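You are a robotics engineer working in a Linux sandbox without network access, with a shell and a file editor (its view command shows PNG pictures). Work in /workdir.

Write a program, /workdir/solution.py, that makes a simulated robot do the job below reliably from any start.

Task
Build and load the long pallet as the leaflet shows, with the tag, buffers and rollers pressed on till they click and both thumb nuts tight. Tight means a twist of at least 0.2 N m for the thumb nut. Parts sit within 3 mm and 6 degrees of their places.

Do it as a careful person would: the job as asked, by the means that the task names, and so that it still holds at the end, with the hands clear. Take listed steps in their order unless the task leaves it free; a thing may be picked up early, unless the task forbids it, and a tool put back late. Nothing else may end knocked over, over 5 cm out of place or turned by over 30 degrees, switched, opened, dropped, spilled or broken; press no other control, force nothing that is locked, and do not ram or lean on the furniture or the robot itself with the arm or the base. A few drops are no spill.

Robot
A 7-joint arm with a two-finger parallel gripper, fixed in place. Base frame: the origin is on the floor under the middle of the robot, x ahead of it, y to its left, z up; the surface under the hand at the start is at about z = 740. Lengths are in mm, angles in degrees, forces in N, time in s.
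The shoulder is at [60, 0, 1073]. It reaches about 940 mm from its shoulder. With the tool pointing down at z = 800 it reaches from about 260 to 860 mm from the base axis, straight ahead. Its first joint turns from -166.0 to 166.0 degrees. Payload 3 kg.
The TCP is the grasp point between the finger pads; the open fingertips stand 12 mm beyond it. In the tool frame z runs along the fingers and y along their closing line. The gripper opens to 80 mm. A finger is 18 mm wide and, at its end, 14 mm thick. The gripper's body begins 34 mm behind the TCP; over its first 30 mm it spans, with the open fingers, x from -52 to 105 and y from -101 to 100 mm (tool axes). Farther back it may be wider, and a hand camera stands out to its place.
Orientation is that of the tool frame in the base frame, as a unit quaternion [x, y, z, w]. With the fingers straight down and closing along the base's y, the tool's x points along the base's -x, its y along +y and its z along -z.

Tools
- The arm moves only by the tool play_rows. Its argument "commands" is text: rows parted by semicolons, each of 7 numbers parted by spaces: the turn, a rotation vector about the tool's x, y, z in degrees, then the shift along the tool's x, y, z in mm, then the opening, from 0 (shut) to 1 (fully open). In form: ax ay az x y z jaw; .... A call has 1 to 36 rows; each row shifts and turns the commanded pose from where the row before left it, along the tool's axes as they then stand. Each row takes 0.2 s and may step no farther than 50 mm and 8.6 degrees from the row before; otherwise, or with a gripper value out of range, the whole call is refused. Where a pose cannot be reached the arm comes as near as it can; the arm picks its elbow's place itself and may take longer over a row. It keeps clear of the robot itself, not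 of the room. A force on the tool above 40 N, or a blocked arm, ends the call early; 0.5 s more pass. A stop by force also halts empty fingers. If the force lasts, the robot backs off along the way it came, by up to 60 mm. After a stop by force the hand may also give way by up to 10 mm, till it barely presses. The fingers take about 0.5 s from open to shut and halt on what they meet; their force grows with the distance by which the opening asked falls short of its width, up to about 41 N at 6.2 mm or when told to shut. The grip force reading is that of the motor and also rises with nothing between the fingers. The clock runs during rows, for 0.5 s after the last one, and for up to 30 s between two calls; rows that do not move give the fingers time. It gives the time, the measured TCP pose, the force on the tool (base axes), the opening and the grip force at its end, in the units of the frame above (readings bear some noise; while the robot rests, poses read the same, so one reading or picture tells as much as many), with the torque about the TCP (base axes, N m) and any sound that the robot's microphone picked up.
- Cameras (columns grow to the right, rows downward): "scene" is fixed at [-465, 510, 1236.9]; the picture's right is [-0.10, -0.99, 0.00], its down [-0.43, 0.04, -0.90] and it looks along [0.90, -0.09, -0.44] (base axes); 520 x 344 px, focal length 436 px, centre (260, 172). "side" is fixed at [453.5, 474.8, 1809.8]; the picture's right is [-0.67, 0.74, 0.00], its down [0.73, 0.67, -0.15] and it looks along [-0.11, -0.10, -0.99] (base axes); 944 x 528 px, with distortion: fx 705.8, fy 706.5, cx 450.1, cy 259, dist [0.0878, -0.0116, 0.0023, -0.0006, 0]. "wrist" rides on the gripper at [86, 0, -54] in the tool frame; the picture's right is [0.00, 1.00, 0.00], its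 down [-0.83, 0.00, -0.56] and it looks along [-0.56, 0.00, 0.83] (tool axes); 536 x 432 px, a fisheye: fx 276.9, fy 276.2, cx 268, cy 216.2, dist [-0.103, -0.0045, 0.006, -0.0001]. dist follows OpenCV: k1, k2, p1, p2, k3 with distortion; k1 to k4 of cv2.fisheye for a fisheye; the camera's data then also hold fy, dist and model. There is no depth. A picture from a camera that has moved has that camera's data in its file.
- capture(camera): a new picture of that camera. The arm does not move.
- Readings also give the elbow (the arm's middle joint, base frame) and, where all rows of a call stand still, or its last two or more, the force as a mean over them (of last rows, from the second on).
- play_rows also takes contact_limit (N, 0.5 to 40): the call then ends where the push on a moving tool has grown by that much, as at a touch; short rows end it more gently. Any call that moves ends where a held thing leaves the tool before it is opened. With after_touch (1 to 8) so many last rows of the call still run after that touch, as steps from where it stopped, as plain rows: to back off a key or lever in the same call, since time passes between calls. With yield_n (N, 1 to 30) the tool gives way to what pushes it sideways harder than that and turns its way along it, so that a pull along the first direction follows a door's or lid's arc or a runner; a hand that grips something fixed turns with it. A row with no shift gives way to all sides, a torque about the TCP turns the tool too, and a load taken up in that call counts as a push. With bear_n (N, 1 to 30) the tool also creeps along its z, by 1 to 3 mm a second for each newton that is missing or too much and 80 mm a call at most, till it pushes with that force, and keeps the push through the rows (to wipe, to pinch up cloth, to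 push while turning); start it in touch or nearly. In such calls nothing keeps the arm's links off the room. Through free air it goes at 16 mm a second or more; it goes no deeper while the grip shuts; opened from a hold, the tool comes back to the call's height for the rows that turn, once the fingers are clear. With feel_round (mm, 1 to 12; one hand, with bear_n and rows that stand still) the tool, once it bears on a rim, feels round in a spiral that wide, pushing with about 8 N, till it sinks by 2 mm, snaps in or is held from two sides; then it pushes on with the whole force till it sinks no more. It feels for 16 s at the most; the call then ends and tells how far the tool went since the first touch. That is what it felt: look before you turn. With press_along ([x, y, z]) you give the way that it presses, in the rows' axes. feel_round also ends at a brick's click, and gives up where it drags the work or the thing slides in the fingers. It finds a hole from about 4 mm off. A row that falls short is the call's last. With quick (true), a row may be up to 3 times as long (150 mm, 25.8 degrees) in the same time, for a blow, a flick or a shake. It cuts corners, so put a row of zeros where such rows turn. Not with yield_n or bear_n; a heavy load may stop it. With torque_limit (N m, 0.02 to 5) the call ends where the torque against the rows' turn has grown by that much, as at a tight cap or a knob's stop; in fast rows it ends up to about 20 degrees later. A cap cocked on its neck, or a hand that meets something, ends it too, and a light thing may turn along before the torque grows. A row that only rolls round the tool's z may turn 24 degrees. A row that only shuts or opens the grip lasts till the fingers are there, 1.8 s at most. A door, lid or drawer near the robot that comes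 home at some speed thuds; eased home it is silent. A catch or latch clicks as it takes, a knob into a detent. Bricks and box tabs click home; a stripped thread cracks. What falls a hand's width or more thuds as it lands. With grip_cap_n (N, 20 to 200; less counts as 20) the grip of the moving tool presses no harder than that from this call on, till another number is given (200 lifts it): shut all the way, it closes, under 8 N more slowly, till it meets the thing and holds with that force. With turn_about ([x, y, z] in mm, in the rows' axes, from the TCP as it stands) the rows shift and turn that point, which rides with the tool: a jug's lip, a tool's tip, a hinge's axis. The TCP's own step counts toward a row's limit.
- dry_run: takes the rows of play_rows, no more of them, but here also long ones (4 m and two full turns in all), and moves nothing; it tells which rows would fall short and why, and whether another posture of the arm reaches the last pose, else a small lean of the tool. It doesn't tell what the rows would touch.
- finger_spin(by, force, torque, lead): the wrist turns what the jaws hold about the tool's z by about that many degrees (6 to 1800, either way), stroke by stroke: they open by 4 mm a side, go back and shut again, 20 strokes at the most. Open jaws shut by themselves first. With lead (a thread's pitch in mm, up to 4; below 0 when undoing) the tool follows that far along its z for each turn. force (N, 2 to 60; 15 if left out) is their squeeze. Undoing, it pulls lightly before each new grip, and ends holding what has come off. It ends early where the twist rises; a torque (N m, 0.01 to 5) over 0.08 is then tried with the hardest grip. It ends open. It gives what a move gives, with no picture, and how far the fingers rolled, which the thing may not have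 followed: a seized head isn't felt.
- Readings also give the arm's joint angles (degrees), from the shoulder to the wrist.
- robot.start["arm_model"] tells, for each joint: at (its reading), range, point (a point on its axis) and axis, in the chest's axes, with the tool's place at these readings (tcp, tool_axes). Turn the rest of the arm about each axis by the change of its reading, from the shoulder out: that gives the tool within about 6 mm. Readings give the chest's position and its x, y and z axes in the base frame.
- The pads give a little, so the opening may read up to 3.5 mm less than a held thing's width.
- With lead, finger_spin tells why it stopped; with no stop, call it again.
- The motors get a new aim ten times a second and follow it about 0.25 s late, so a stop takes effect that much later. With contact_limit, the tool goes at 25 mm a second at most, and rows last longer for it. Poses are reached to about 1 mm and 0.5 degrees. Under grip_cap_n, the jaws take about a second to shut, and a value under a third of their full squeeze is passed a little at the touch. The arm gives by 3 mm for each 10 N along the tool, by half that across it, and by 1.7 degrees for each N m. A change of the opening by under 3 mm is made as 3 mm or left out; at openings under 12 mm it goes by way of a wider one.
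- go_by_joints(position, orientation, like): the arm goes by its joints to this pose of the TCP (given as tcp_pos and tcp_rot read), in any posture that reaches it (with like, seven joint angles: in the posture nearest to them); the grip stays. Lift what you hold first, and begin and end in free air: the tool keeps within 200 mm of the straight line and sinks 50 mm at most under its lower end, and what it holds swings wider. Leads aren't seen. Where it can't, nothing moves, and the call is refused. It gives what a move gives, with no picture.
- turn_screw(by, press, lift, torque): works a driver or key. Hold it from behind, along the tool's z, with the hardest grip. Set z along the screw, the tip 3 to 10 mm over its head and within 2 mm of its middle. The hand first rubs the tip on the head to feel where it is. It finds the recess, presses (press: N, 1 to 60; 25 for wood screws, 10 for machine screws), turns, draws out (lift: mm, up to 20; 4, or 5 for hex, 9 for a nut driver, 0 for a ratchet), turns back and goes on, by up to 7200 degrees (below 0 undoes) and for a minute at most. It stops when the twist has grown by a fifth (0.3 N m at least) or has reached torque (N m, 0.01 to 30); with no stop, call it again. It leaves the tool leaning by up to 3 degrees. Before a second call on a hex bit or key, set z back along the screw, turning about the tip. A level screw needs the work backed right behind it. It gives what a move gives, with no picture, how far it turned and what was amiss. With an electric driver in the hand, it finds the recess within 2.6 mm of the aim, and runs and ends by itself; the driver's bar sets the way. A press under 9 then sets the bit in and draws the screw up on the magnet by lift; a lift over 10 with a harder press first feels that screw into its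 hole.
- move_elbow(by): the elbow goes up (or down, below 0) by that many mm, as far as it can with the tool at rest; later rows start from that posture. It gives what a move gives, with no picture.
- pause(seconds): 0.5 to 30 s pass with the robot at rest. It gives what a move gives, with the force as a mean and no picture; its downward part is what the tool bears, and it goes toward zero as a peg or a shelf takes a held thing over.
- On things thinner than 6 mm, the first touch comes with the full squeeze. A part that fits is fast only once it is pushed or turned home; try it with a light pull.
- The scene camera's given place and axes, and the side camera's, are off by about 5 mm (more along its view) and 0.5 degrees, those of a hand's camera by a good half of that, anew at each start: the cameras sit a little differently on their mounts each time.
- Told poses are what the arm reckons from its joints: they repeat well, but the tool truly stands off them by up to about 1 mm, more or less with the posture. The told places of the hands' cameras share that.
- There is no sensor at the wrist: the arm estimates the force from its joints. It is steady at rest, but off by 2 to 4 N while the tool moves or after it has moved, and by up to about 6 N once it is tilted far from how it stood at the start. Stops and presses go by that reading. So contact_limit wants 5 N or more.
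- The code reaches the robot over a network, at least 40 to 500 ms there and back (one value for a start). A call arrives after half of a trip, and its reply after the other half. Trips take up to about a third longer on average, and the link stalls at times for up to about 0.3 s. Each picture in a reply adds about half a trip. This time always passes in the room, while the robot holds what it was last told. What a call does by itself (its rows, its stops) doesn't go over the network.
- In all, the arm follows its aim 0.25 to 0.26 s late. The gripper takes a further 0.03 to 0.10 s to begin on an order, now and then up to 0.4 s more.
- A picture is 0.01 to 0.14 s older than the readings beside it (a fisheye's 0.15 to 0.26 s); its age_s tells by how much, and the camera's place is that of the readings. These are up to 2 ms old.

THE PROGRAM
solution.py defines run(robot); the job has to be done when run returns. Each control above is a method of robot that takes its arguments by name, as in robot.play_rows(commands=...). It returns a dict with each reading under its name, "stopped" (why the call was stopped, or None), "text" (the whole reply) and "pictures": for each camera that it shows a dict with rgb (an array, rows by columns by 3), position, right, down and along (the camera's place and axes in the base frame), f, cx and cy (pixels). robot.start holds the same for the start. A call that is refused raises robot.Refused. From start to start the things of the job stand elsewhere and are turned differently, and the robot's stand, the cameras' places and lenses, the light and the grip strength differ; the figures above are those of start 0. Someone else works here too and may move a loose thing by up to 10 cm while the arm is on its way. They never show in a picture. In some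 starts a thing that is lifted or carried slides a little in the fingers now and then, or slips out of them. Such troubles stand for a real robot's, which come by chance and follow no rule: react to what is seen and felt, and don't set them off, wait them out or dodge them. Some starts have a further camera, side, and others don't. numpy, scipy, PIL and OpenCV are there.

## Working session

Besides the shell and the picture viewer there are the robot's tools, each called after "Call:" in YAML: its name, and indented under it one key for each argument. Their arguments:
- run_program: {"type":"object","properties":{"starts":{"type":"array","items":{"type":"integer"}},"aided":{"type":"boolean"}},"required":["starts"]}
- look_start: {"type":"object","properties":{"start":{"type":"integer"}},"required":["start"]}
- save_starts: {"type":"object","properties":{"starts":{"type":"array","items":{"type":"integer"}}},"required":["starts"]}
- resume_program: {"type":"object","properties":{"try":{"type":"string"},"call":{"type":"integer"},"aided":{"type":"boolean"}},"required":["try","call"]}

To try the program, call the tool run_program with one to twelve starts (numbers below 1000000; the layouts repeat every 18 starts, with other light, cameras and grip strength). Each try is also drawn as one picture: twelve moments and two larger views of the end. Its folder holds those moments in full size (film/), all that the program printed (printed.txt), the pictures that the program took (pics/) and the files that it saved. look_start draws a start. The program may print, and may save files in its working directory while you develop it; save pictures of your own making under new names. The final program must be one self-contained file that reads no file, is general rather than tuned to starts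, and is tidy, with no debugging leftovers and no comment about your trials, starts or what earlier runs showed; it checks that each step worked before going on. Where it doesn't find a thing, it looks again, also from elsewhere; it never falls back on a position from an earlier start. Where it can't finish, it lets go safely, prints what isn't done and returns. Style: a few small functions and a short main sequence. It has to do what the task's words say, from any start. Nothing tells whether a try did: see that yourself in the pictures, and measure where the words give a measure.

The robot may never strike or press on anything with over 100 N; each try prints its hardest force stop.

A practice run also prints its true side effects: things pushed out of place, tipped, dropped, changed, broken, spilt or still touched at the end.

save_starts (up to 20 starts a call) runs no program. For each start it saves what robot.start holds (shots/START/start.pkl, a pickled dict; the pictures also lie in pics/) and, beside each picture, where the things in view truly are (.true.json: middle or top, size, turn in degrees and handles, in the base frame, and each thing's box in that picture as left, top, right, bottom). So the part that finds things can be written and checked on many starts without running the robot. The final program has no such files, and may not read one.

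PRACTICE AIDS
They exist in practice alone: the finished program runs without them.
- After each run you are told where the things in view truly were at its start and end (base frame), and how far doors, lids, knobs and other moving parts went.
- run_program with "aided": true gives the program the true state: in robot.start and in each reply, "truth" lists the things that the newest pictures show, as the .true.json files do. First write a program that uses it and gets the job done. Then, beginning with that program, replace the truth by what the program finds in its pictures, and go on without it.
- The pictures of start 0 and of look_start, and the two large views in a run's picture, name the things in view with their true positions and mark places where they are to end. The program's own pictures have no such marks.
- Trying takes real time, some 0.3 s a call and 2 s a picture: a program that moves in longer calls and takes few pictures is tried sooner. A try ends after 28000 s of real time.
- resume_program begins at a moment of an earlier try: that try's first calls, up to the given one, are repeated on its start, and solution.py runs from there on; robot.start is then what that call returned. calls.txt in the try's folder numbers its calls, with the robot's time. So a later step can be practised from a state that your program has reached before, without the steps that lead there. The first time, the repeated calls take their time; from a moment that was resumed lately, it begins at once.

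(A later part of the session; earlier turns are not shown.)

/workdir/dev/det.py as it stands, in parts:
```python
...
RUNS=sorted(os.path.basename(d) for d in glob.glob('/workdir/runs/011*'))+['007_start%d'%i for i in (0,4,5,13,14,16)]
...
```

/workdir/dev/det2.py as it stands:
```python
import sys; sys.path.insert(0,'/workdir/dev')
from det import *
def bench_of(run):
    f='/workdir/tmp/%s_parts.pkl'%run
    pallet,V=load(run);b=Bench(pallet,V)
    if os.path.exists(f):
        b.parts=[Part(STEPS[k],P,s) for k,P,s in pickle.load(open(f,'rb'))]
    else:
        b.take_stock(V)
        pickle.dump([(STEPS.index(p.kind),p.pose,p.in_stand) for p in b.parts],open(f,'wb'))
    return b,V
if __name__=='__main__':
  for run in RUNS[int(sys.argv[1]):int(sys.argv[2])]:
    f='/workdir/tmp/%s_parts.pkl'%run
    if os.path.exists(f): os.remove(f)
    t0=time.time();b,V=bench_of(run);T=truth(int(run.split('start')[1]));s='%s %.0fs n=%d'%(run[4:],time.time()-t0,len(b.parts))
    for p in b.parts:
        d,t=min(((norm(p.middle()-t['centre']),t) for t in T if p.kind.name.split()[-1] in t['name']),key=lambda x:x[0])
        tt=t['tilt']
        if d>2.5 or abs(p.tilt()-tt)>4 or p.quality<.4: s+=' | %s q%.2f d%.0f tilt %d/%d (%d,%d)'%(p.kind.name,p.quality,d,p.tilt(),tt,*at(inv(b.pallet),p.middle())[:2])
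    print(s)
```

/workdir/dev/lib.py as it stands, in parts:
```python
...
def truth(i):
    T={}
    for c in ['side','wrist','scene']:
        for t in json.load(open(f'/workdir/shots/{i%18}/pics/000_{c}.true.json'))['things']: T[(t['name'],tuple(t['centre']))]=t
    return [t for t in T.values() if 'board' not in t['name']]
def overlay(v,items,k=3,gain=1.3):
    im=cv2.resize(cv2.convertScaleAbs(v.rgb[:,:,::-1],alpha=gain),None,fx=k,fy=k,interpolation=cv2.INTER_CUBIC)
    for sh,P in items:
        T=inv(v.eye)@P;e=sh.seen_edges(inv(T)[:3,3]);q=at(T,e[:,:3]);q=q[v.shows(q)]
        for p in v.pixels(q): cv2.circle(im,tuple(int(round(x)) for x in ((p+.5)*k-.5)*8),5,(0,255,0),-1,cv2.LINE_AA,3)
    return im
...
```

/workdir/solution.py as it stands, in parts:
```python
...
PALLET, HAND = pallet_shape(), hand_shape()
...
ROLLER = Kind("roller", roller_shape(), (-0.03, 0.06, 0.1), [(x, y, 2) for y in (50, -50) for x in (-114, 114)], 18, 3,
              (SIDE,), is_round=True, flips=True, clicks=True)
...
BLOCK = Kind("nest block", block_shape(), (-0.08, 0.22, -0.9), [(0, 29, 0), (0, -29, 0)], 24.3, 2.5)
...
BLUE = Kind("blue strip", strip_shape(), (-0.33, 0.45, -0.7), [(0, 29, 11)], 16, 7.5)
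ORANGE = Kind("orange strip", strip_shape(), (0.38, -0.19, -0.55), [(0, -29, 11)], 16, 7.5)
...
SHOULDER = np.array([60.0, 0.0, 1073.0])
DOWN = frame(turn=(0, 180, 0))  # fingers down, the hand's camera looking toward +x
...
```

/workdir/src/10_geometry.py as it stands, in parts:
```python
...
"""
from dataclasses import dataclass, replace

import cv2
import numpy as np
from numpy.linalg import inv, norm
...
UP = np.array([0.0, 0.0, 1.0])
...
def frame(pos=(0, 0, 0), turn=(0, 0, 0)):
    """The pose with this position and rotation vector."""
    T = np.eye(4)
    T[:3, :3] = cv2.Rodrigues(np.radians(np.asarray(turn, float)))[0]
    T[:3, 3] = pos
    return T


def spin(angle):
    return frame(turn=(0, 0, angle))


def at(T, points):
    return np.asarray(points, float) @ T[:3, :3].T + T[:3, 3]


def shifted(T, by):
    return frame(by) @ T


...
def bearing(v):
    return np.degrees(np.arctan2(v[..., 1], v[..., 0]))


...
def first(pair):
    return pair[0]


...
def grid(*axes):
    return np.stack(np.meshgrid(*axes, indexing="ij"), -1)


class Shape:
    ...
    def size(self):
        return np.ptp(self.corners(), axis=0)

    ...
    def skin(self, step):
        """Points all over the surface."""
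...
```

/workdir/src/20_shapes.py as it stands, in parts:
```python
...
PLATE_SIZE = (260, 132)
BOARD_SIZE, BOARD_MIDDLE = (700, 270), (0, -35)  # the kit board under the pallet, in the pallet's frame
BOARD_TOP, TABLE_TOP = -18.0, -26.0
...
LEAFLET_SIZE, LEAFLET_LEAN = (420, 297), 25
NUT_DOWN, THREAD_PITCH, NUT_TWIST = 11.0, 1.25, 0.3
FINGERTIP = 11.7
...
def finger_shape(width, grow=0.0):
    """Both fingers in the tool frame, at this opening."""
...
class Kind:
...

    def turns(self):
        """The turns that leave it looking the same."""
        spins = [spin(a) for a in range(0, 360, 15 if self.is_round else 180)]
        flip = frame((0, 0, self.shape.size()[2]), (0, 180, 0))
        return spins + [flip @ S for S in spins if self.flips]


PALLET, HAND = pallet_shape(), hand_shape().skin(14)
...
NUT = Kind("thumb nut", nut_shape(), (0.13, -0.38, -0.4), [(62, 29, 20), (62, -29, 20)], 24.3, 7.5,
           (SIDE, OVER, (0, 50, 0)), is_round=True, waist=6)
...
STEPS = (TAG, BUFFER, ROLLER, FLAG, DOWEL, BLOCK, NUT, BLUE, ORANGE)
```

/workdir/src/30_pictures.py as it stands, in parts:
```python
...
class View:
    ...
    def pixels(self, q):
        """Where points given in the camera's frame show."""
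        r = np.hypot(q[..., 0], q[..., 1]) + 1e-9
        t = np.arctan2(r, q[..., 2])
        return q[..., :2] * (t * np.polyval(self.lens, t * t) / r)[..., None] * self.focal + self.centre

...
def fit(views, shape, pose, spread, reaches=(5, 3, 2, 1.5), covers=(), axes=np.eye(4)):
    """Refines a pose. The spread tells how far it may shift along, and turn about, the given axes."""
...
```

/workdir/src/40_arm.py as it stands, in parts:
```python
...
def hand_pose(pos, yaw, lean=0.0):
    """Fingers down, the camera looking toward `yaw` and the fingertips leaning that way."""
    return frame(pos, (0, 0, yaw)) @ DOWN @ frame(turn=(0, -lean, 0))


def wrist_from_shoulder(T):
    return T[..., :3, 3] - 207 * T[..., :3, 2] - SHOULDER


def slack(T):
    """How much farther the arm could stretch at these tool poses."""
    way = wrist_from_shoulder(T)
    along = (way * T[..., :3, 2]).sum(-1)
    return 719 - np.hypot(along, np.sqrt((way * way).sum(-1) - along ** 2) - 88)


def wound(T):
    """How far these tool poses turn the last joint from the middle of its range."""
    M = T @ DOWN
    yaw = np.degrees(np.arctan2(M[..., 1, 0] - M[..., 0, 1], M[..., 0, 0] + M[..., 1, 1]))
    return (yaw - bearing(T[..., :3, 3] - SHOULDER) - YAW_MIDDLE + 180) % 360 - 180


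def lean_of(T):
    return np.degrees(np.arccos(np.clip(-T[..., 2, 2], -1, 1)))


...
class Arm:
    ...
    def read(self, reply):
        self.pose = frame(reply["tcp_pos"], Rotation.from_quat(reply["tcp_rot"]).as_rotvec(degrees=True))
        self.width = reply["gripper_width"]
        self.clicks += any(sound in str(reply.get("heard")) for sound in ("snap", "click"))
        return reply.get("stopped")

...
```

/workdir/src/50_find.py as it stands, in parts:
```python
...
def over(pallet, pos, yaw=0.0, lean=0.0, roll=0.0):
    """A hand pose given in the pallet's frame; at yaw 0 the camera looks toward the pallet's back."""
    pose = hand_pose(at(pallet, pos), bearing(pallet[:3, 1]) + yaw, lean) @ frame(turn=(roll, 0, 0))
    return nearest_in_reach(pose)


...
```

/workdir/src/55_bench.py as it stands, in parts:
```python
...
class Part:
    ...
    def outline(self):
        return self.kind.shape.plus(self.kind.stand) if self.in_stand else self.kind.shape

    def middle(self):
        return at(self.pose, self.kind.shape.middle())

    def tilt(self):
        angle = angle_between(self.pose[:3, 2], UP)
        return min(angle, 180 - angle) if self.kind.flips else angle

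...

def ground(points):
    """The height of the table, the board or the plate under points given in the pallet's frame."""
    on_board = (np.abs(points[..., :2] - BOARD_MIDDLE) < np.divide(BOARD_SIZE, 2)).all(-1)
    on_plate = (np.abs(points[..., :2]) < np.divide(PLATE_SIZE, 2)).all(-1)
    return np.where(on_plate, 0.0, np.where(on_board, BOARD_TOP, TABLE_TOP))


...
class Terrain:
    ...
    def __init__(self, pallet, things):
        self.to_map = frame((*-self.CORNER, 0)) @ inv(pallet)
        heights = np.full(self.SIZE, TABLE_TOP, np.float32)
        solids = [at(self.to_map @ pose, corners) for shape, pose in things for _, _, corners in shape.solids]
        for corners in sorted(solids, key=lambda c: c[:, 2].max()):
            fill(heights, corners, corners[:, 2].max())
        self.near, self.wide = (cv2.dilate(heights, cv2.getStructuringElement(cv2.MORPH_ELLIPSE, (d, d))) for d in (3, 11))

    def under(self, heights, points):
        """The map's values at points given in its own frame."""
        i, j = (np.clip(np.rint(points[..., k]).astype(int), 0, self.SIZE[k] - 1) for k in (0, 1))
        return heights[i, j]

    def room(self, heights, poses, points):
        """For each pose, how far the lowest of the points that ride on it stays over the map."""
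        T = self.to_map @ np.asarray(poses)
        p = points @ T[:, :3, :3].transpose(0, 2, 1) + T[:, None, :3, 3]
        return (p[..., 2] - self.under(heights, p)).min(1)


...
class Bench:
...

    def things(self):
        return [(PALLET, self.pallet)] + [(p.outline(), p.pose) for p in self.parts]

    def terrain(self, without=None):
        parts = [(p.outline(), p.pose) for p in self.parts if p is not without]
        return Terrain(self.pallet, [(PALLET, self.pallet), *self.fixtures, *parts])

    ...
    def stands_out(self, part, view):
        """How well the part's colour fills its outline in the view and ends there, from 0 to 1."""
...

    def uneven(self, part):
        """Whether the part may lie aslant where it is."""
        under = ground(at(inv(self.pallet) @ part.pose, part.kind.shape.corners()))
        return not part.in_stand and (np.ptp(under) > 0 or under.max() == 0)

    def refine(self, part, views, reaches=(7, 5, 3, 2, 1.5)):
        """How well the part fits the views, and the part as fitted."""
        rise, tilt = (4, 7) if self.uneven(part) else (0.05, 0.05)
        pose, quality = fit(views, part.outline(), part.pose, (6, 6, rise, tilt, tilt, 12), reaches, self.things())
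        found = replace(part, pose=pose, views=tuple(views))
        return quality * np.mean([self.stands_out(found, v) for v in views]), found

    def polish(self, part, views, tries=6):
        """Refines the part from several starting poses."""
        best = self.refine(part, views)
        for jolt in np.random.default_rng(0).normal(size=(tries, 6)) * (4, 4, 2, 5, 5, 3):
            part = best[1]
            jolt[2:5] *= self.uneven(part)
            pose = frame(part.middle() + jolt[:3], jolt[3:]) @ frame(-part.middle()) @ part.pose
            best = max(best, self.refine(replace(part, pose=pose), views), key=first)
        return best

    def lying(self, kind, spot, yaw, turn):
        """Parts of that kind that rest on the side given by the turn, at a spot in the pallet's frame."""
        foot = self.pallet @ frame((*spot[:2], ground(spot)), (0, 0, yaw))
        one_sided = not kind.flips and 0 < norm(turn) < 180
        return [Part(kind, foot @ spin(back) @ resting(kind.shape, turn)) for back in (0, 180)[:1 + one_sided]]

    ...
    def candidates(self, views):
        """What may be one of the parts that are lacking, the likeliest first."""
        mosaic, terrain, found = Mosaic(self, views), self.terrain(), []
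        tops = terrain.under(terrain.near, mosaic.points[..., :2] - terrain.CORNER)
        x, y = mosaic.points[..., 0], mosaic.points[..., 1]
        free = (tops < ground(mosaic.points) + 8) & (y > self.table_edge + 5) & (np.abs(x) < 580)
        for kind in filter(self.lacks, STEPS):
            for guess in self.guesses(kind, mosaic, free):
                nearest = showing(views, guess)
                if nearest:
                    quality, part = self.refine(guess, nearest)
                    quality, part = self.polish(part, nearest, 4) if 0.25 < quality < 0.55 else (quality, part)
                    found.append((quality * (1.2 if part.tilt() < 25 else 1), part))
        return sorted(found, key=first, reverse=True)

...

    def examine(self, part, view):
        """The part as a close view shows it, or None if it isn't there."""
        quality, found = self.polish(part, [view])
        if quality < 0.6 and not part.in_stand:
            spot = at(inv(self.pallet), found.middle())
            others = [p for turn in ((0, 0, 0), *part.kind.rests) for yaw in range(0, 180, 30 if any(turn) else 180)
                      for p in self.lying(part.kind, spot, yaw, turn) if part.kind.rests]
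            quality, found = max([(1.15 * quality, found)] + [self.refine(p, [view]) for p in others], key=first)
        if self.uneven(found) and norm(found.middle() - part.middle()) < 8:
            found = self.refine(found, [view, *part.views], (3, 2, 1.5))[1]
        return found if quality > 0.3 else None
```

```bash
cd /workdir && cat > src/60_plan.py <<'E'


# ---------------------------------------------------------------- planning how to take and set a part

PLAYS = ((14, 0.0), (8, 1.0), (4.5, 3.0))  # how much wider than the part the fingers come down, and its cost
RELEASE = 5.0  # how far they open to let go


@dataclass(eq=False)
class Hold:
    """A way to hold a part."""
    part: Part
    held: np.ndarray  # the part's pose in the tool's frame
    width: float
    cost: float
    opening: float = 80.0

    def tool(self, pose=None):
        """The tool's pose that has the part at this pose, or where it lies."""
        return (self.part.pose if pose is None else pose) @ inv(self.held)


@lru_cache(None)
def finger_skin(opening):
    return finger_shape(opening).skin(5)


def pose_costs(poses, opening, terrain, finger_terrain):
    """How awkward each tool pose is; infinite where the arm doesn't reach it or the hand would touch something."""
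    spare, turn = slack(poses), YAW_PLAY - np.abs(wound(poses))
    cost = np.maximum(25 - spare, 0) / 8 + np.maximum(40 - turn, 0) / 20 + (lean_of(poses) / 20) ** 2
    cost[(spare < 7) | (turn < 5) | (norm(wrist_from_shoulder(poses)[:, :2], axis=1) < 260)] = np.inf
    fingers = finger_skin(round(opening))
    for heights, points, least, easy in ((finger_terrain.near, fingers, 0.5, 0), (terrain.wide, HAND, 3, 15),
                                         (finger_terrain.wide, fingers, -99, 0)):
        able = np.isfinite(cost)
        room = terrain.room(heights, poses[able], points)
        cost[able] += np.where(room < least, np.inf, np.clip(easy - room, 0, 12) / 6)
    return cost


def levelled(part):
    """The part's pose, turned within its symmetry so that z is not downward and a round part's y is level."""
    kind, pose = part.kind, part.pose
    if kind.flips and pose[2, 2] < 0:
        pose = pose @ kind.turns()[-1]
    return pose @ spin(bearing(pose[2, :2])) if kind.is_round else pose


def grasp_for(kind, pitch, offset, floors):
    """The tool's pose in the part's frame: on its middle, but with the fingertips over the floors.

    Also tells how long a stretch of the part then lies between the pads.
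    """
    grasp, heights = frame(turn=(0, pitch, 0)) @ DOWN, np.arange(kind.waist + 0.5, kind.shape.size()[2])
    grasp[:3, 3] = offset, 0, heights.mean()
    for up, height in floors * 2:
        grasp[:3, 3] += up * max(0, height - (at(grasp, [(-9, 0, FINGERTIP), (9, 0, FINGERTIP)]) @ up).min())
    x, _, z = at(inv(grasp), np.outer(heights, UP) + (offset, 0, 0)).T
    return grasp, np.sum((np.abs(x) < 8.5) & (-7 < z) & (z < 10.5))


def holds(part, for_seat):
    """All ways to hold the part, to fit it or else just to set it down elsewhere."""
    kind, level = part.kind, levelled(part)
    for azimuth in range(0, 360, 15 if kind.is_round else 90):
        pose, corners = level @ spin(azimuth), at(spin(-azimuth), kind.shape.corners())
        (length, width, _), up = np.ptp(corners, axis=0).round(), pose[2, :3] * (1, 0, 1)
        if width > 50 or norm(up) < 0.92:
            continue
        up, upright = up / norm(up), bearing(up[[2, 0]])
        span = 8 * int((length / 72 if for_seat else length / 16 - 1.5) * (length > 50))
        for pitch, offset in product(np.arange(-60, 61, 5) + 5 * round(upright / 5), range(-span, span + 1, 8)):
            if for_seat and abs(pitch) > kind.most_lean():
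                continue
            floor = (UP, kind.tip if for_seat else 2.5)
            if abs(upright) > 135:
                floor = (np.sign(np.sin(np.radians(pitch))) * np.eye(3)[0], 2.5 - length / 2)
            grasp, bite = grasp_for(kind, pitch, offset, [(up, (corners @ up).min() + 2.5), floor])
            if bite >= 5:
                cost = max(10 - bite, 0) / 2 + abs(offset) / 12 + max(18 - length, 0) / 4 * (not kind.is_round)
                yield Hold(part, inv(pose @ grasp) @ part.pose, width, cost)


def pickable(ways, now, terrain, finger_terrain):
    """Those of the holds that the hand can take, the easiest first."""
    found = []
    for width in {hold.width for hold in ways}:
        alike = [hold for hold in ways if hold.width == width]
        poses = np.array([hold.tool() for hold in alike])
        costs = np.array([pose_costs(poses, width + play, terrain, finger_terrain) + extra for play, extra in PLAYS])
        found += [replace(hold, cost=hold.cost + c.min(), opening=width + PLAYS[c.argmin()][0])
                  for hold, c in zip(alike, (costs + np.abs(wound(poses) - wound(now)) / 120).T)]
    return sorted((hold for hold in found if hold.cost < np.inf), key=lambda hold: hold.cost)


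def seat_poses(hold, seat, terrain):
    """The tool poses that have the held part on that seat, and their costs."""
    poses = np.array([hold.tool(terrain.pallet @ frame(seat) @ turn) for turn in hold.part.kind.turns()])
    lean = lean_of(poses)
    return poses, np.where(lean < hold.part.kind.most_lean() + 12, (lean / 15) ** 2, np.inf)


def spare_poses(hold, terrain):
    """Tool poses that set the held part on a free spot, upright or, if upside down, on its side; and their costs."""
    leans = np.arange(-50, 51, 5)
    tilts = np.array([replace(hold.part, pose=hand_pose((0, 0, 0), 0, lean) @ hold.held).tilt() for lean in leans])
    askew = np.abs(tilts - 90 * (hold.part.tilt() > 135))
    costs = np.where(askew < 28, askew / 3, np.inf)
    spots = grid(np.arange(-320, 321, 20), np.arange(-150, 61, 15), [BOARD_TOP]).reshape(-1, 3)
    spots = spots[norm((at(terrain.pallet, spots) - SHOULDER)[:, :2], axis=1) < 770]
    all_poses, all_costs = np.zeros((0, 4, 4)), np.zeros(0)
    for k, yaw in product(np.argsort(costs + (leans / 20) ** 2)[:3], range(0, 360, 30)):
        if costs[k] < np.inf:
            tool = hand_pose((0, 0, 0), yaw, leans[k])
            points = at(tool @ hold.held, hold.part.kind.shape.edges[::5, :3])
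            tool[:3, 3] = -np.r_[points.mean(0)[:2], at(tool @ hold.held, hold.part.kind.shape.corners())[:, 2].min()]
            clear = terrain.under(terrain.clear, spots[:, None, :2] + (points + tool[:3, 3])[:, :2] - terrain.CORNER).min(1)
            poses = terrain.pallet @ np.array([shifted(tool, spot) for spot in spots[clear > 8]]).reshape(-1, 4, 4)
            way = norm(poses[:, :3, 3] - hold.part.middle(), axis=1)
            all_poses = np.vstack([all_poses, poses])
            all_costs = np.r_[all_costs, costs[k] + np.maximum(30 - clear[clear > 8], 0) / 5 + way / 100]
    best = np.argsort(all_costs)[:600]
    return all_poses[best], all_costs[best]


def best_goal(hold, seat, now, terrain):
    """The cost and the tool's pose for putting the held part on the seat or, with no seat, on a free spot."""
    poses, costs = seat_poses(hold, seat, terrain) if seat else spare_poses(hold, terrain)
    costs = costs + pose_costs(poses, hold.width + RELEASE, terrain, terrain) + np.abs(wound(poses) - wound(now)) / 120
    return min(zip(costs, poses), key=first, default=(np.inf, None))


def plans(bench, part, seat, now):
    """A few good ways to bring the part to the seat or to a free spot, as (cost, hold, goal of the tool)."""
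    around, found = bench.terrain(without=part), []
    for hold in pickable(list(holds(part, seat is not None)), now, bench.terrain(), around):
        if len(found) > 5 and (seat is None or hold.cost > min(map(first, found))):
            break
        cost, goal = best_goal(hold, seat, hold.tool(), around)
        if cost < np.inf:
            found.append((hold.cost + cost, hold, goal))
    return found
E
python3 - <<'E'
def sub(f,a,b,n=1):
    s=open(f).read(); assert a in s,(f,a); open(f,'w').write(s.replace(a,b,n))
sub('/workdir/src/10_geometry.py','from dataclasses import dataclass, replace\n','from dataclasses import dataclass, replace\nfrom functools import lru_cache\nfrom itertools import product\n')
sub('/workdir/src/20_shapes.py','''    def turns(self):''','''    def most_lean(self):
        """How far the hand may lean while it fits the part. One that can't be stood up on the board needs more."""
        return 60 if self.stand else 25

    def turns(self):''')
sub('/workdir/src/55_bench.py','''        self.to_map = frame((*-self.CORNER, 0)) @ inv(pallet)
''','''        self.pallet, self.to_map = pallet, frame((*-self.CORNER, 0)) @ inv(pallet)
''')
sub('/workdir/src/55_bench.py','''for d in (3, 11))
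''','''for d in (3, 11))
        self.clear = cv2.distanceTransform((np.abs(heights - BOARD_TOP) < 1).astype(np.uint8), cv2.DIST_L2, 3)
''')
sub('/workdir/src/55_bench.py','''        return (p[..., 2] - self.under(heights, p)).min(1)''','''        return (p[..., 2] - self.under(heights, p)).min(-1)''')
E
cat > dev/plan1.py <<'E'
import sys; sys.path.insert(0,'/workdir/dev')
from det2 import *
def desc(h,goal,b):
    G=inv(h.held); loc=at(h.held,h.part.kind.shape.middle())
    return 'l%d/%d p%.0f'%(lean_of(h.tool()),lean_of(goal),h.opening-h.width)+(' x%.0f'%loc[0] if abs(loc[0])>6 else '')
for run in RUNS[int(sys.argv[1]):int(sys.argv[2])]:
    b,V=bench_of(run);now=over(b.pallet,(0,0,100));s=run[4:]+':';t0=time.time()
    for kind in STEPS:
        for seat in kind.seats:
            for rep in range(3):
                loose=[p for p in b.parts if p.kind is kind and p.seat is None]
                P=[x for p in loose for x in plans(b,p,seat,now)]
                if P:
                    c,h,g=min(P,key=first);p=h.part
                    if p.in_stand: b.fixtures.append((kind.stand,p.pose));p.in_stand=False
                    if c>3: s+=' | %s %.1f %s'%(kind.name[:5],c,desc(h,g,b))
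                    p.pose=g@h.held;p.seat=seat;now=g
                    if kind is NUT: p.pose=shifted(p.pose,-9*UP)
                    break
                P=[x for p in loose for x in plans(b,p,None,now)]
                if not P: s+=' | %s NO PLAN'%kind.name;break
                c,h,g=min(P,key=first);p=h.part;t=p.tilt();p.pose=g@h.held
                s+=' | %s MOVE %.1f %s tilt %d>%d'%(kind.name[:5],c,desc(h,g,b),t,p.tilt())
                sp=at(inv(b.pallet),p.middle());p.pose=b.lying(kind,sp,bearing((inv(b.pallet)@p.pose)[:3,0]),(0,0,0))[0].pose
    print(s,'%.0fs'%(time.time()-t0))
E
(python3 dev/plan1.py 0 8 > /tmp/o1 2>&1 & python3 dev/plan1.py 8 16 > /tmp/o2 2>&1; wait; cat /tmp/o1 /tmp/o2)
```

```text
start19: | roller NO PLAN 3s
start20: | nest  8.0 l14/14 p14 3s
start21: 3s
start22: | nest block NO PLAN | thumb MOVE 16.1 l49/49 p14 tilt 89>10 3s
start23: | nest block NO PLAN | nest block NO PLAN 3s
start24: | nest block NO PLAN 2s
start27: | rolle 4.0 l15/14 p14 | nest block NO PLAN | thumb 3.5 l9/10 p14 | blue  3.0 l11/0 p14 2s
start28: | nest block NO PLAN 3s
start31: | nest block NO PLAN | thumb MOVE 16.3 l50/50 p14 tilt 89>9 4s
start32: | nest  6.4 l14/15 p14 | nest block NO PLAN | thumb 7.8 l20/19 p14 | orange strip NO PLAN 3s
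start0: | nest block NO PLAN | thumb 9.5 l29/20 p14 3s
start4: | nest block NO PLAN | thumb MOVE 16.3 l50/50 p14 tilt 89>9 | blue strip NO PLAN 3s
start5: | nest block NO PLAN | blue strip NO PLAN 3s
start13: | nest block NO PLAN | thumb MOVE 16.2 l50/50 p14 tilt 89>9 3s
start14: | nest  6.4 l15/15 p14 | nest block NO PLAN | thumb 7.9 l19/19 p14 | orange strip NO PLAN 3s
start16: | nest block NO PLAN | blue  3.1 l10/0 p14 2s
```

```bash
cd /workdir && cat > /tmp/p2.py <<'E'
import sys; sys.path.insert(0,'/workdir/dev')
from det2 import *
for run,kind in (('011_start19',ROLLER),('011_start22',BLOCK),('011_start23',BLOCK),('011_start24',BLOCK),('011_start32',BLOCK),('007_start0',BLOCK),('007_start16',BLOCK)):
    b,V=bench_of(run);now=over(b.pallet,(0,0,100))
    print(run,'leaflet',at(inv(b.pallet),b.fixtures[1][1][:3,3]))
    for p in b.parts:
        if p.kind is not kind: continue
        T,A=b.terrain(),b.terrain(without=p)
        H=list(holds(p,False));poses=np.array([h.tool() for h in H]);ok=(slack(poses)>7)&(abs(wound(poses))<150)
        f=T.room(A.near,poses,finger_skin(round(H[0].width+8)));hd=T.room(T.wide,poses,HAND)
        print('  ',at(inv(b.pallet),p.middle()),'yaw %d'%bearing((inv(b.pallet)@p.pose)[:3,0]),'r %d'%norm((p.middle()-SHOULDER)[:2]),len(H),'reach',ok.sum(),'fingers',(ok&(f>.5)).sum(),'hand',(ok&(hd>3)).sum(),'best hand %.0f'%(hd[ok].max() if ok.any() else -99),'seat',len(plans(b,p,kind.seats[1],now)),'spare',len(plans(b,p,None,now)))
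E
python3 /tmp/p2.py
```

```text
011_start19 leaflet [ 62. 157. -26.]
   [194.22   5.87 -10.99] yaw 3 r 643 600 reach 456 fingers 456 hand 226 best hand 28 seat 6 spare 6
   [239.81   4.44 -10.99] yaw -2 r 651 600 reach 454 fingers 454 hand 264 best hand 37 seat 6 spare 6
   [  14.44 -145.08  -10.98] yaw 4 r 486 600 reach 500 fingers 500 hand 317 best hand 37 seat 6 spare 6
   [ -25.41 -163.91  -17.55] yaw -2 r 475 600 reach 500 fingers 0 hand 296 best hand 36 seat 0 spare 0
011_start22 leaflet [-100.  135.  -26.]
   [-250.61   67.54   -9.95] yaw 1 r 861 750 reach 0 fingers 0 hand 0 best hand -99 seat 0 spare 0
   [-251.05   -4.96   -9.91] yaw -2 r 799 750 reach 175 fingers 175 hand 61 best hand 33 seat 8 spare 6
011_start23 leaflet [  6. 135. -26.]
   [-236.04   34.93   -9.93] yaw 0 r 780 750 reach 211 fingers 0 hand 91 best hand 30 seat 0 spare 0
   [-249.8    88.17   -8.72] yaw -2 r 834 750 reach 60 fingers 0 hand 0 best hand -78 seat 0 spare 0
011_start24 leaflet [  2. 151. -26.]
   [-250.08   -5.11   -9.89] yaw -2 r 757 750 reach 235 fingers 235 hand 120 best hand 33 seat 6 spare 6
   [-240.94   74.21   -9.92] yaw 0 r 819 750 reach 126 fingers 126 hand 0 best hand -11 seat 0 spare 0
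011_start32 leaflet [-16. 135. -26.]
   [-248.94   65.78   -9.98] yaw 1 r 880 750 reach 0 fingers 0 hand 0 best hand -99 seat 0 spare 0
   [-249.82   -6.62   -9.94] yaw -2 r 816 750 reach 132 fingers 132 hand 26 best hand 33 seat 7 spare 6
007_start0 leaflet [-118.  125.  -26.]
   [-308.99   -7.22   -8.65] yaw 14 r 691 750 reach 357 fingers 337 hand 206 best hand 32 seat 6 spare 6
   [-250.18   65.99   -9.94] yaw 1 r 724 750 reach 297 fingers 214 hand 0 best hand -43 seat 0 spare 0
007_start16 leaflet [-124.  133.  -26.]
   [-338.61   -0.33   -9.33] yaw 5 r 777 750 reach 210 fingers 206 hand 114 best hand 32 seat 6 spare 6
   [-250.58   66.68   -9.96] yaw 1 r 776 750 reach 212 fingers 212 hand 0 best hand -25 seat 0 spare 0
```

```bash
cd /workdir && python3 - <<'E'
def sub(f,a,b,n=1):
    s=open(f).read(); assert a in s,(f,a); open(f,'w').write(s.replace(a,b,n))
f='/workdir/src/55_bench.py'
sub(f,'def ground(points):','def ground(points, grow=0.0):')
sub(f,'< np.divide(BOARD_SIZE, 2)).all(-1)\n    on_plate = (np.abs(points[..., :2]) < np.divide(PLATE_SIZE, 2)).all(-1)','< np.divide(BOARD_SIZE, 2) + grow).all(-1)\n    on_plate = (np.abs(points[..., :2]) < np.divide(PLATE_SIZE, 2) + grow).all(-1)')
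sub(f,'''    def refine(self''','''    def afloat(self, part):
        """How far the part would hang over the ground or, below 0, be sunk into it."""
        points = at(inv(self.pallet) @ part.pose, part.kind.shape.edges[:, :3])
        return float(np.clip(0, *((points[:, 2] - ground(points, grow)).min() for grow in (2, -2))))

    def refine(self''')
sub(f,'''        return quality * np.mean([self.stands_out(found, v) for v in views]), found''','''        standing_out = np.mean([self.stands_out(found, v) for v in views])
        return quality * standing_out / (1 + (self.afloat(found) / 6) ** 2), found''')
sub(f,'''            best = max(best, self.refine(replace(part, pose=pose), views), key=first)''','''            pose = shifted(pose, -self.afloat(replace(part, pose=pose)) * UP)
            best = max(best, self.refine(replace(part, pose=pose), views), key=first)''')
f='/workdir/src/60_plan.py'
sub(f,'''    opening: float = 80.0
''','''    opening: float = 80.0
    hooks: bool = False  # the fingertips only reach into a block's nest, to slide it
''')
open(f,'a').write('''

def hooks(block):
    """All ways to set the fingertips into the block's nest."""
    for (opening, offset), yaw, lean in product(((54, 0), (30, 12), (30, -12), (14, 20), (14, -20)), (90, -90),
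                                                range(-45, 46, 5)):
        grasp = hand_pose((0, 0, 0), yaw, lean)
        tips = at(grasp, [(-9, 0, FINGERTIP), (9, 0, FINGERTIP)])
        lowest = tips[tips[:, 2] < tips[:, 2].min() + 4].mean(0)[1], tips[:, 2].min()
        grasp[:3, 3] = offset, -lowest[0], NEST_FLOOR + 1.5 - lowest[1]
        yield Hold(block, inv(grasp), opening, abs(offset) / 8, opening, hooks=True)


def slides(bench, block, now):
    """Ways to slide the block along the board to where it can be gripped, as (cost, hold, goal of the tool)."""
    terrain, around, found = bench.terrain(), bench.terrain(without=block), []
    grips = np.array([hold.tool() for hold in holds(block, True) if abs(hold.held[0, 3]) < 4])
    ways = list(hooks(block))
    ease = [hold.cost + abs(wound(hold.tool()) - wound(now)) / 120
            + pose_costs(hold.tool()[None], hold.opening, terrain, terrain)[0] for hold in ways]
    for heading in range(0, 360, 45):
        along = (block.pose @ spin(heading))[:3, 0] * (1, 1, 0)
        path = np.array([frame(along * length) for length in range(0, 200, 8)])
        free = around.room(around.near, path @ block.pose, BLOCK.shape.edges[:, :3]) > -3
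        free &= ground(np.array([at(inv(bench.pallet) @ T, block.middle()) for T in path]), -25) == BOARD_TOP
        path = path[:np.argmin(np.r_[free, False])]
        if len(path) < 5:
            continue
        costs = pose_costs((path[:, None] @ grips).reshape(-1, 4, 4), 52, around, around).reshape(len(path), -1).min(1)
        costs = np.maximum.reduce([costs[1:-2], costs[2:-1], costs[3:]]) + np.arange(len(path) - 3) / 12
        for cost, hold in zip(ease, ways):
            poses = path[:costs.argmin() + 4] @ hold.tool()
            if cost + costs.min() < np.inf and (hold.opening > 50 or heading % 180 == 90) and \\
                    pose_costs(poses, hold.opening, around, around).max() < np.inf:
                found.append((cost + costs.min() + (heading % 180 != 90) * 2, hold, poses[-1]))
    return found
''')
sub('/workdir/src/20_shapes.py','NUT_DOWN, THREAD_PITCH, NUT_TWIST = 11.0, 1.25, 0.3','NEST_FLOOR = 11.0  # of a block, on which the strips lie and the nuts bear\nTHREAD_PITCH, NUT_TWIST = 1.25, 0.3')
f='dev/plan1.py'
sub(f,"P=[x for p in loose for x in plans(b,p,None,now)]","P=[x for p in loose for x in (slides(b,p,now) if kind is BLOCK else plans(b,p,None,now))]")
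sub(f,"t=p.tilt();p.pose=g@h.held","t=p.tilt();dd=desc(h,g,b);d=at(inv(b.pallet),(g@h.held)[:3,3])-at(inv(b.pallet),p.pose[:3,3]);p.pose=g@h.held")
sub(f,"(kind.name[:5],c,desc(h,g,b),t,p.tilt())","(kind.name[:5],c,dd+' by %d,%d w%d'%(*d[:2],wound(g)),t,p.tilt())")
E
(python3 dev/det2.py 0 8 > /tmp/o1 & python3 dev/det2.py 8 16 > /tmp/o2; wait; cat /tmp/o1 /tmp/o2); (python3 dev/plan1.py 0 8 > /tmp/o1 2>&1 & python3 dev/plan1.py 8 16 > /tmp/o2 2>&1; wait; cat /tmp/o1 /tmp/o2)
```

```text
start19 18s n=15 | roller q0.46 d3 tilt 16/0 (229,82)
start20 14s n=16
start21 20s n=16
start22 15s n=16 | dowel q0.57 d56 tilt 0/0 (239,-59)
start23 13s n=16 | nest block q0.38 d1 tilt 1/0 (-249,88)
start24 14s n=16 | thumb nut q0.60 d2 tilt 15/7 (294,-178) | orange strip q0.64 d5 tilt 6/0 (-128,-160)
start27 12s n=15
start28 16s n=16
start31 17s n=15
start32 14s n=16 | thumb nut q0.78 d3 tilt 2/0 (314,98)
start0 11s n=16 | orange strip q0.71 d1 tilt 8/0 (-123,-157) | thumb nut q0.62 d6 tilt 49/90 (274,115)
start4 11s n=15 | dowel q0.56 d54 tilt 0/0 (239,-55)
start5 13s n=15 | thumb nut q0.65 d1 tilt 4/0 (290,-168) | nest block q0.35 d1 tilt 2/0 (-249,89)
start13 13s n=16
start14 13s n=16 | blue strip q0.48 d1 tilt 11/0 (-176,-154)
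start16 17s n=16 | thumb nut q0.64 d3 tilt 5/7 (286,-181)
start19: | orange strip NO PLAN 3s
start20: | nest  8.0 l14/14 p14 4s
start21: 3s
start22: | nest  MOVE 8.1 l35/35 p0 x-12 by 2,-79 w103 tilt 0>0 | nest  3.4 l9/9 p14 | thumb MOVE 16.0 l29/49 p14 by -25,102 w-123 tilt 89>10 4s
start23: | nest  MOVE 1.3 l5/5 p0 by 0,-31 w-70 tilt 0>0 | nest block NO PLAN 3s
start24: | nest  MOVE 2.7 l20/20 p0 x-11 by 0,-63 w101 tilt 0>0 4s
start27: | rolle 4.2 l15/14 p14 | nest  MOVE 5.6 l35/35 p0 x-12 by 2,-103 w110 tilt 0>0 | thumb 3.4 l9/10 p14 | blue strip NO PLAN 3s
start28: | nest  MOVE 6.3 l35/35 p0 x-12 by 2,-111 w102 tilt 0>0 3s
start31: | nest block NO PLAN | thumb MOVE 16.3 l29/50 p14 by -2,113 w-115 tilt 89>9 | blue strip NO PLAN 4s
start32: | nest  6.4 l14/15 p14 | nest  MOVE 9.1 l45/45 p0 x-12 by 3,-127 w106 tilt 0>0 | thumb 7.8 l20/19 p14 | orange strip NO PLAN 4s
start0: | nest  MOVE 1.7 l10/10 p0 by 1,-47 w107 tilt 0>0 | thumb 10.3 l29/20 p8 3s
start4: | nest  MOVE 7.7 l35/35 p0 x-12 by 2,-79 w103 tilt 0>0 | nest  3.2 l10/10 p14 | thumb MOVE 16.2 l29/50 p14 by -24,114 w-124 tilt 89>9 | blue strip NO PLAN 4s
start5: | nest  MOVE 1.5 l5/5 p0 by 0,-31 w-69 tilt 0>0 | nest block NO PLAN | blue strip NO PLAN 4s
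start13: | nest block NO PLAN | thumb MOVE 16.3 l29/50 p14 by -2,114 w-115 tilt 89>9 4s
start14: | nest  6.4 l15/15 p14 | nest  MOVE 9.2 l45/45 p0 x-12 by 3,-127 w106 tilt 0>0 | thumb 8.0 l19/19 p14 | orange strip NO PLAN 4s
start16: | nest  MOVE 1.4 l5/5 p0 by 1,-39 w101 tilt 0>0 | blue  3.0 l9/0 p14 3s
```

```bash
cd /workdir && cat > /tmp/p3.py <<'E'
import sys; sys.path.insert(0,'/workdir/dev')
from det2 import *
tiles=[]
for run,kind in (('011_start19',ORANGE),('011_start27',BLUE),('011_start31',BLUE),('007_start5',BLOCK),('011_start19',ROLLER)):
    b,V=bench_of(run);b.parts=[p for p in b.parts if p.kind is not kind]
    T=[t for t in truth(int(run.split('start')[1])) if kind.name.split()[-1] in t['name']]
    print(run,[(at(inv(b.pallet),t['centre']).round().tolist(),t['tilt']) for t in T])
    C=[c for c in b.candidates(V) if c[1].kind is kind][:5]
    for q,p in C: print('  %.2f'%q,at(inv(b.pallet),p.middle()),'tilt %d afloat %.1f'%(p.tilt(),b.afloat(p)),['%.2f'%b.stands_out(p,v) for v in p.views])
    p=C[3 if kind is ROLLER else 0][1]
    for v in p.views:
        im=overlay(v,[(p.kind.shape,p.pose)],3);c=(v.pixels(at(inv(v.eye),p.middle()))*3).astype(int)
        im=cv2.copyMakeBorder(im,200,200,200,200,0);tiles.append(im[c[1]+40:c[1]+360,c[0]+40:c[0]+360])
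while len(tiles)%5: tiles.append(tiles[0]*0)
cv2.imwrite('/workdir/tmp/a.png',np.vstack([np.hstack(tiles[i:i+5]) for i in range(0,len(tiles),5)]))
E
python3 /tmp/p3.py
```

```text
011_start19 [([-320.0, -172.0, -10.0], 10), ([-172.0, -192.0, -14.0], 9)]
  0.29 [-319.42 -172.82  -16.08] tilt 4 afloat -7.3 ['1.00', '0.94']
011_start27 [([-298.0, -132.0, -10.0], 0), ([-140.0, -182.0, -12.0], 8)]
  0.16 [-141.2  -183.86  -16.23] tilt 5 afloat -7.9 ['0.88', '0.80']
011_start31 [([-249.0, -76.0, -10.0], 0), ([-78.0, -189.0, -13.0], 10)]
  0.11 [ -76.55 -188.8   -16.91] tilt 4 afloat -10.6 ['0.76', '0.84']
007_start5 [([-250.0, 89.0, -10.0], 0), ([-236.0, 35.0, -10.0], 0)]
  0.54 [-235.92   36.3    -9.98] tilt 0 afloat 0.0 ['0.80', '0.78']
  0.42 [-249.39   89.69   -8.44] tilt 2 afloat 0.6 ['0.73', '0.63']
  0.12 [-209.51   74.6    -9.88] tilt 5 afloat -2.0 ['0.67', '0.62']
  0.07 [-183.75   68.15  -13.59] tilt 8 afloat -7.4 ['0.68', '0.72']
  0.04 [-298.22   62.79  -12.62] tilt 16 afloat -10.4 ['0.72', '0.68']
011_start19 [([194.0, 6.0, -11.0], 0), ([229.0, 84.0, -11.0], 0), ([14.0, -144.0, -11.0], 0), ([240.0, 5.0, -11.0], 0)]
  0.77 [194.2    5.87 -11.  ] tilt 0 afloat 0.0 ['0.84', '0.82']
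  0.73 [239.76   4.43 -11.  ] tilt 0 afloat 0.0 ['0.85', '0.83']
  0.61 [  14.41 -145.06  -10.99] tilt 0 afloat 0.0 ['0.63', '0.63']
  0.56 [229.05  83.27  -8.26] tilt 16 afloat -0.0 ['0.88', '0.88']
  0.48 [ -37.54 -162.93   -6.41] tilt 88 afloat 0.5 ['0.76', '0.80']
```

View /workdir/tmp/a.png

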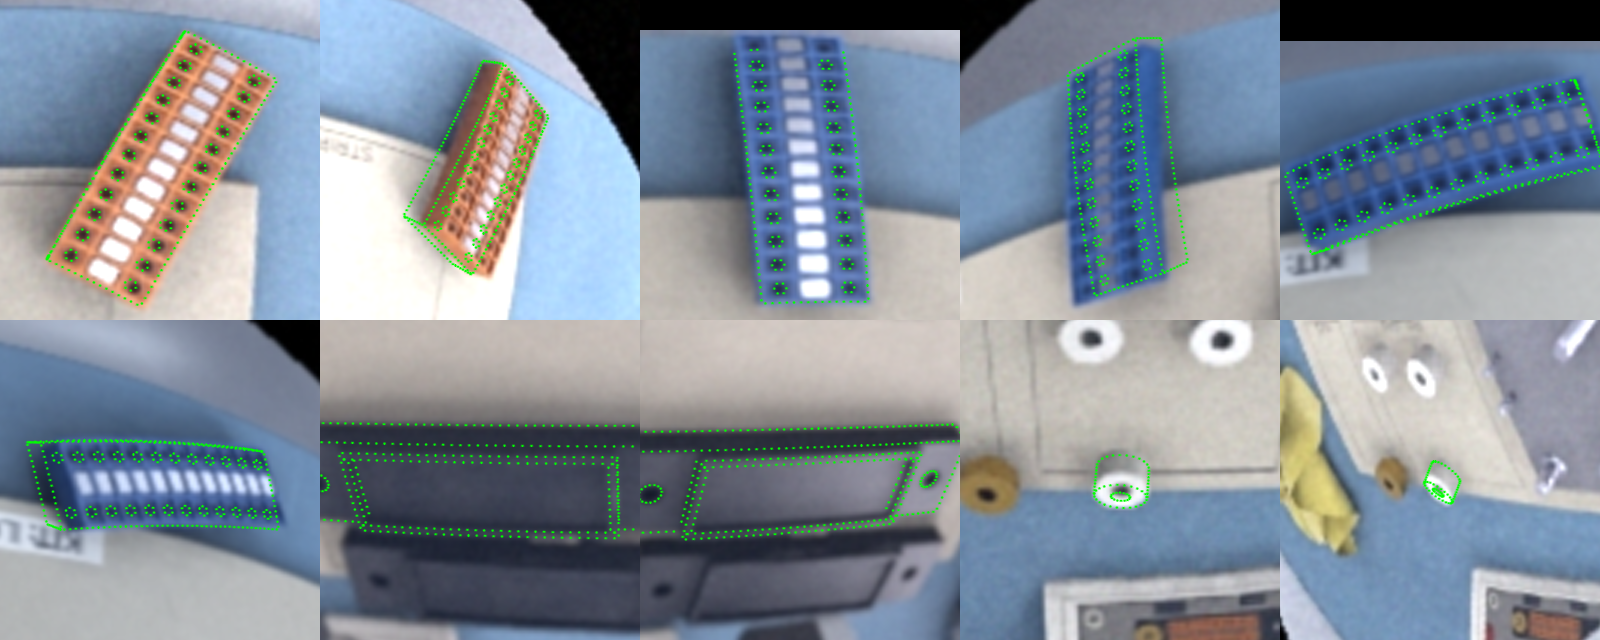

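```bash
cd /workdir && python3 - <<'E'
f='/workdir/src/55_bench.py'
s=open(f).read()
i=s.index('    def uneven(');j=s.index('    def lying(')
s=s[:i]+'''    def settled(self, part):
        """The pose near the part's own in which it comes to rest on the ground."""
        pose, slopes = inv(self.pallet) @ part.pose, grid(*[np.arange(-12, 13) / 12] * 2).reshape(-1, 2)
        for steepest in (0.3, 0.04):
            middle, points = at(pose, part.kind.shape.middle()), at(pose, part.kind.shape.edges[:, :3])
            points = points[points[:, 2] < points[:, 2].min() + 14][::2]
            rises = (ground(points) - points[:, 2] - steepest * slopes @ (points - middle)[:, :2].T).max(1)
            best = np.argmin(rises + 0.3 * steepest * norm(slopes, axis=1))
            turn = np.degrees(steepest * np.cross(np.r_[slopes[best], 0], UP))
            pose = frame(middle + rises[best] * UP, turn) @ frame(-middle) @ pose
        return self.pallet @ pose

    def refine(self, part, views, aslant=False):
        """How well the part fits the views, and the part as fitted: resting on the ground, or else aslant."""
        spread = (6, 6, 4, 8, 8, 12) if aslant else (6, 6, 0.02, 0.02, 0.02, 12)
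        for reaches in ((7, 5, 3), (2, 1.5)):
            start = part.pose if aslant or part.in_stand else self.settled(part)
            pose, quality = fit(views, part.outline(), start, spread, reaches, self.things(part))
            part = replace(part, pose=pose, views=tuple(views))
        return quality * np.mean([self.stands_out(part, v) for v in views]), part

    def polish(self, part, views, tries=6):
        """Refines the part from several starting poses."""
        best = self.refine(part, views)
        for x, y, yaw in np.random.default_rng(0).normal(size=(tries, 3)) * 4:
            part = best[1]
            pose = frame(part.middle() + (x, y, 0), (0, 0, yaw)) @ frame(-part.middle()) @ part.pose
            best = max(best, self.refine(replace(part, pose=pose), views), key=first)
        return best

'''+s[j:]
i=s.index('    def examine(')
s=s[:i]+'''    def examine(self, part, view):
        """The part as a close view shows it, or None if it isn't there."""
        quality, found = self.polish(part, [view])
        if quality < 0.6 and not part.in_stand:
            spot = at(inv(self.pallet), found.middle())
            others = [self.refine(p, [view]) for turn in ((0, 0, 0), *part.kind.rests) if part.kind.rests
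                      for yaw in range(0, 180, 30) for p in self.lying(part.kind, spot, yaw, turn)]
            others.append(self.refine(found, [view, *part.views], aslant=True))
            quality, found = max([(1.2 * quality, found), *others], key=first)
        return found if quality > 0.3 else None
'''
s=s.replace('''    def things(self):
        return [(PALLET, self.pallet)] + [(p.outline(), p.pose) for p in self.parts]
''','''    def things(self):
        return [(PALLET, self.pallet)] + [(p.outline(), p.pose) for p in self.parts]
''').replace('self.things(part)','self.things()')
s=s.replace('0.25 < quality < 0.55','0.15 < quality < 0.55')
open(f,'w').write(s)
E
(python3 dev/det2.py 0 8 > /tmp/o1 & python3 dev/det2.py 8 16 > /tmp/o2; wait; cat /tmp/o1 /tmp/o2); (python3 dev/plan1.py 0 8 > /tmp/o1 2>&1 & python3 dev/plan1.py 8 16 > /tmp/o2 2>&1; wait; cat /tmp/o1 /tmp/o2 | grep "NO PLAN")
```

```text
start19 19s n=16
start20 20s n=16 | roller q0.51 d244 tilt 89/0 (-38,-163)
start21 23s n=16 | blue strip q0.36 d3 tilt 14/0 (-314,-165)
start22 19s n=16 | dowel q0.58 d56 tilt 0/0 (239,-59)
start23 18s n=16 | blue strip q0.44 d3 tilt 15/11 (-321,-176) | nest block q0.36 d1 tilt 0/0 (-249,88)
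start24 22s n=16
start27 20s n=16 | roller q0.51 d222 tilt 89/0 (9,-163)
start28 16s n=16 | roller q0.53 d181 tilt 89/0 (-37,-162)
start31 21s n=16 | nest block q0.53 d3 tilt 0/0 (-235,86) | roller q0.46 d247 tilt 89/0 (-23,-162)
start32 18s n=16
start0 17s n=16 | thumb nut q0.62 d5 tilt 48/90 (274,115)
start4 19s n=16 | dowel q0.57 d54 tilt 0/0 (239,-55)
start5 19s n=16 | blue strip q0.44 d4 tilt 15/11 (-323,-177) | nest block q0.32 d1 tilt 0/0 (-249,90)
start13 23s n=16 | roller q0.48 d251 tilt 89/0 (-28,-162)
start14 21s n=16
start16 16s n=16 | roller q0.37 d142 tilt 89/0 (10,-162)
start23: | nest  MOVE 1.3 l5/5 p0 by 0,-31 w-70 tilt 0>0 | nest block NO PLAN | blue  3.1 l15/0 p14 3s
start31: | roller NO PLAN | nest block NO PLAN | thumb MOVE 16.3 l29/50 p14 by -2,113 w-115 tilt 89>9 3s
start32: | nest  6.4 l14/15 p14 | nest  MOVE 9.1 l45/45 p0 x-12 by 3,-127 w106 tilt 0>0 | thumb 8.1 l19/19 p14 | orange strip NO PLAN 3s
start5: | nest  MOVE 1.3 l5/5 p0 by 0,-31 w-69 tilt 0>0 | nest block NO PLAN | blue  3.1 l15/0 p14 3s
start13: | roller NO PLAN | nest block NO PLAN | thumb MOVE 16.2 l29/50 p14 by -2,114 w-115 tilt 89>9 3s
start14: | nest  6.4 l14/15 p14 | nest  MOVE 9.2 l45/45 p0 x-12 by 3,-127 w106 tilt 0>0 | thumb 8.3 l18/19 p14 | orange strip NO PLAN 3s
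```

```bash
cd /workdir && cat > /tmp/p3.py <<'E'
import sys; sys.path.insert(0,'/workdir/dev')
from det2 import *
tiles=[]
for run,kind in (('011_start20',ROLLER),('011_start27',ROLLER),('011_start28',ROLLER),('011_start31',ROLLER),('011_start21',BLUE)):
    b,V=bench_of(run)
    T=[t for t in truth(int(run.split('start')[1])) if kind.name.split()[-1] in t['name']]
    t=max(T,key=lambda t:min(norm(p.middle()-t['centre']) for p in b.parts));b.parts=[p for p in b.parts if p.kind is not kind]
    print(run,at(inv(b.pallet),t['centre']).round().tolist(),t['tilt'])
    C=[c for c in b.candidates(V) if c[1].kind is kind and norm(c[1].middle()-t['centre'])<20][:3]
    for q,p in C: print('  %.2f'%q,at(inv(b.pallet),p.middle()),'tilt %d'%(p.tilt()),['%.2f'%b.stands_out(p,v) for v in p.views])
    p=C[0][1]
    for v in p.views:
        im=overlay(v,[(p.kind.shape,p.pose)],4);c=(v.pixels(at(inv(v.eye),p.middle()))*4).astype(int)
        im=cv2.copyMakeBorder(im,200,200,200,200,0);tiles.append(im[c[1]+60:c[1]+340,c[0]+60:c[0]+340])
while len(tiles)%5: tiles.append(tiles[0]*0)
cv2.imwrite('/workdir/tmp/a.png',np.vstack([np.hstack(tiles[i:i+5]) for i in range(0,len(tiles),5)]))
E
python3 /tmp/p3.py
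```

```text
011_start20 [6.0, 93.0, -11.0] 0
  0.27 [  4.18 109.06 -15.1 ] tilt 29 ['0.80', '0.59']
  0.13 [  9.02 109.27 -10.93] tilt 85 ['0.52', '0.52']
011_start27 [176.0, 95.0, -11.0] 0
  0.25 [176.23 107.61 -11.51] tilt 86 ['0.70', '0.70']
  0.21 [172.42 108.9  -15.43] tilt 27 ['0.72', '0.57']
011_start28 [172.0, 90.0, -11.0] 0
  0.28 [170.91  93.67  -7.09] tilt 89 ['0.84', '0.87']
  0.13 [172.02 109.15 -12.54] tilt 89 ['0.47', '0.47']
011_start31 [21.0, 96.0, -11.0] 0Traceback (most recent call last):
  File "/tmp/p3.py", line 11, in <module>
    p=C[0][1]
      ~^^^
IndexError: list index out of range
```

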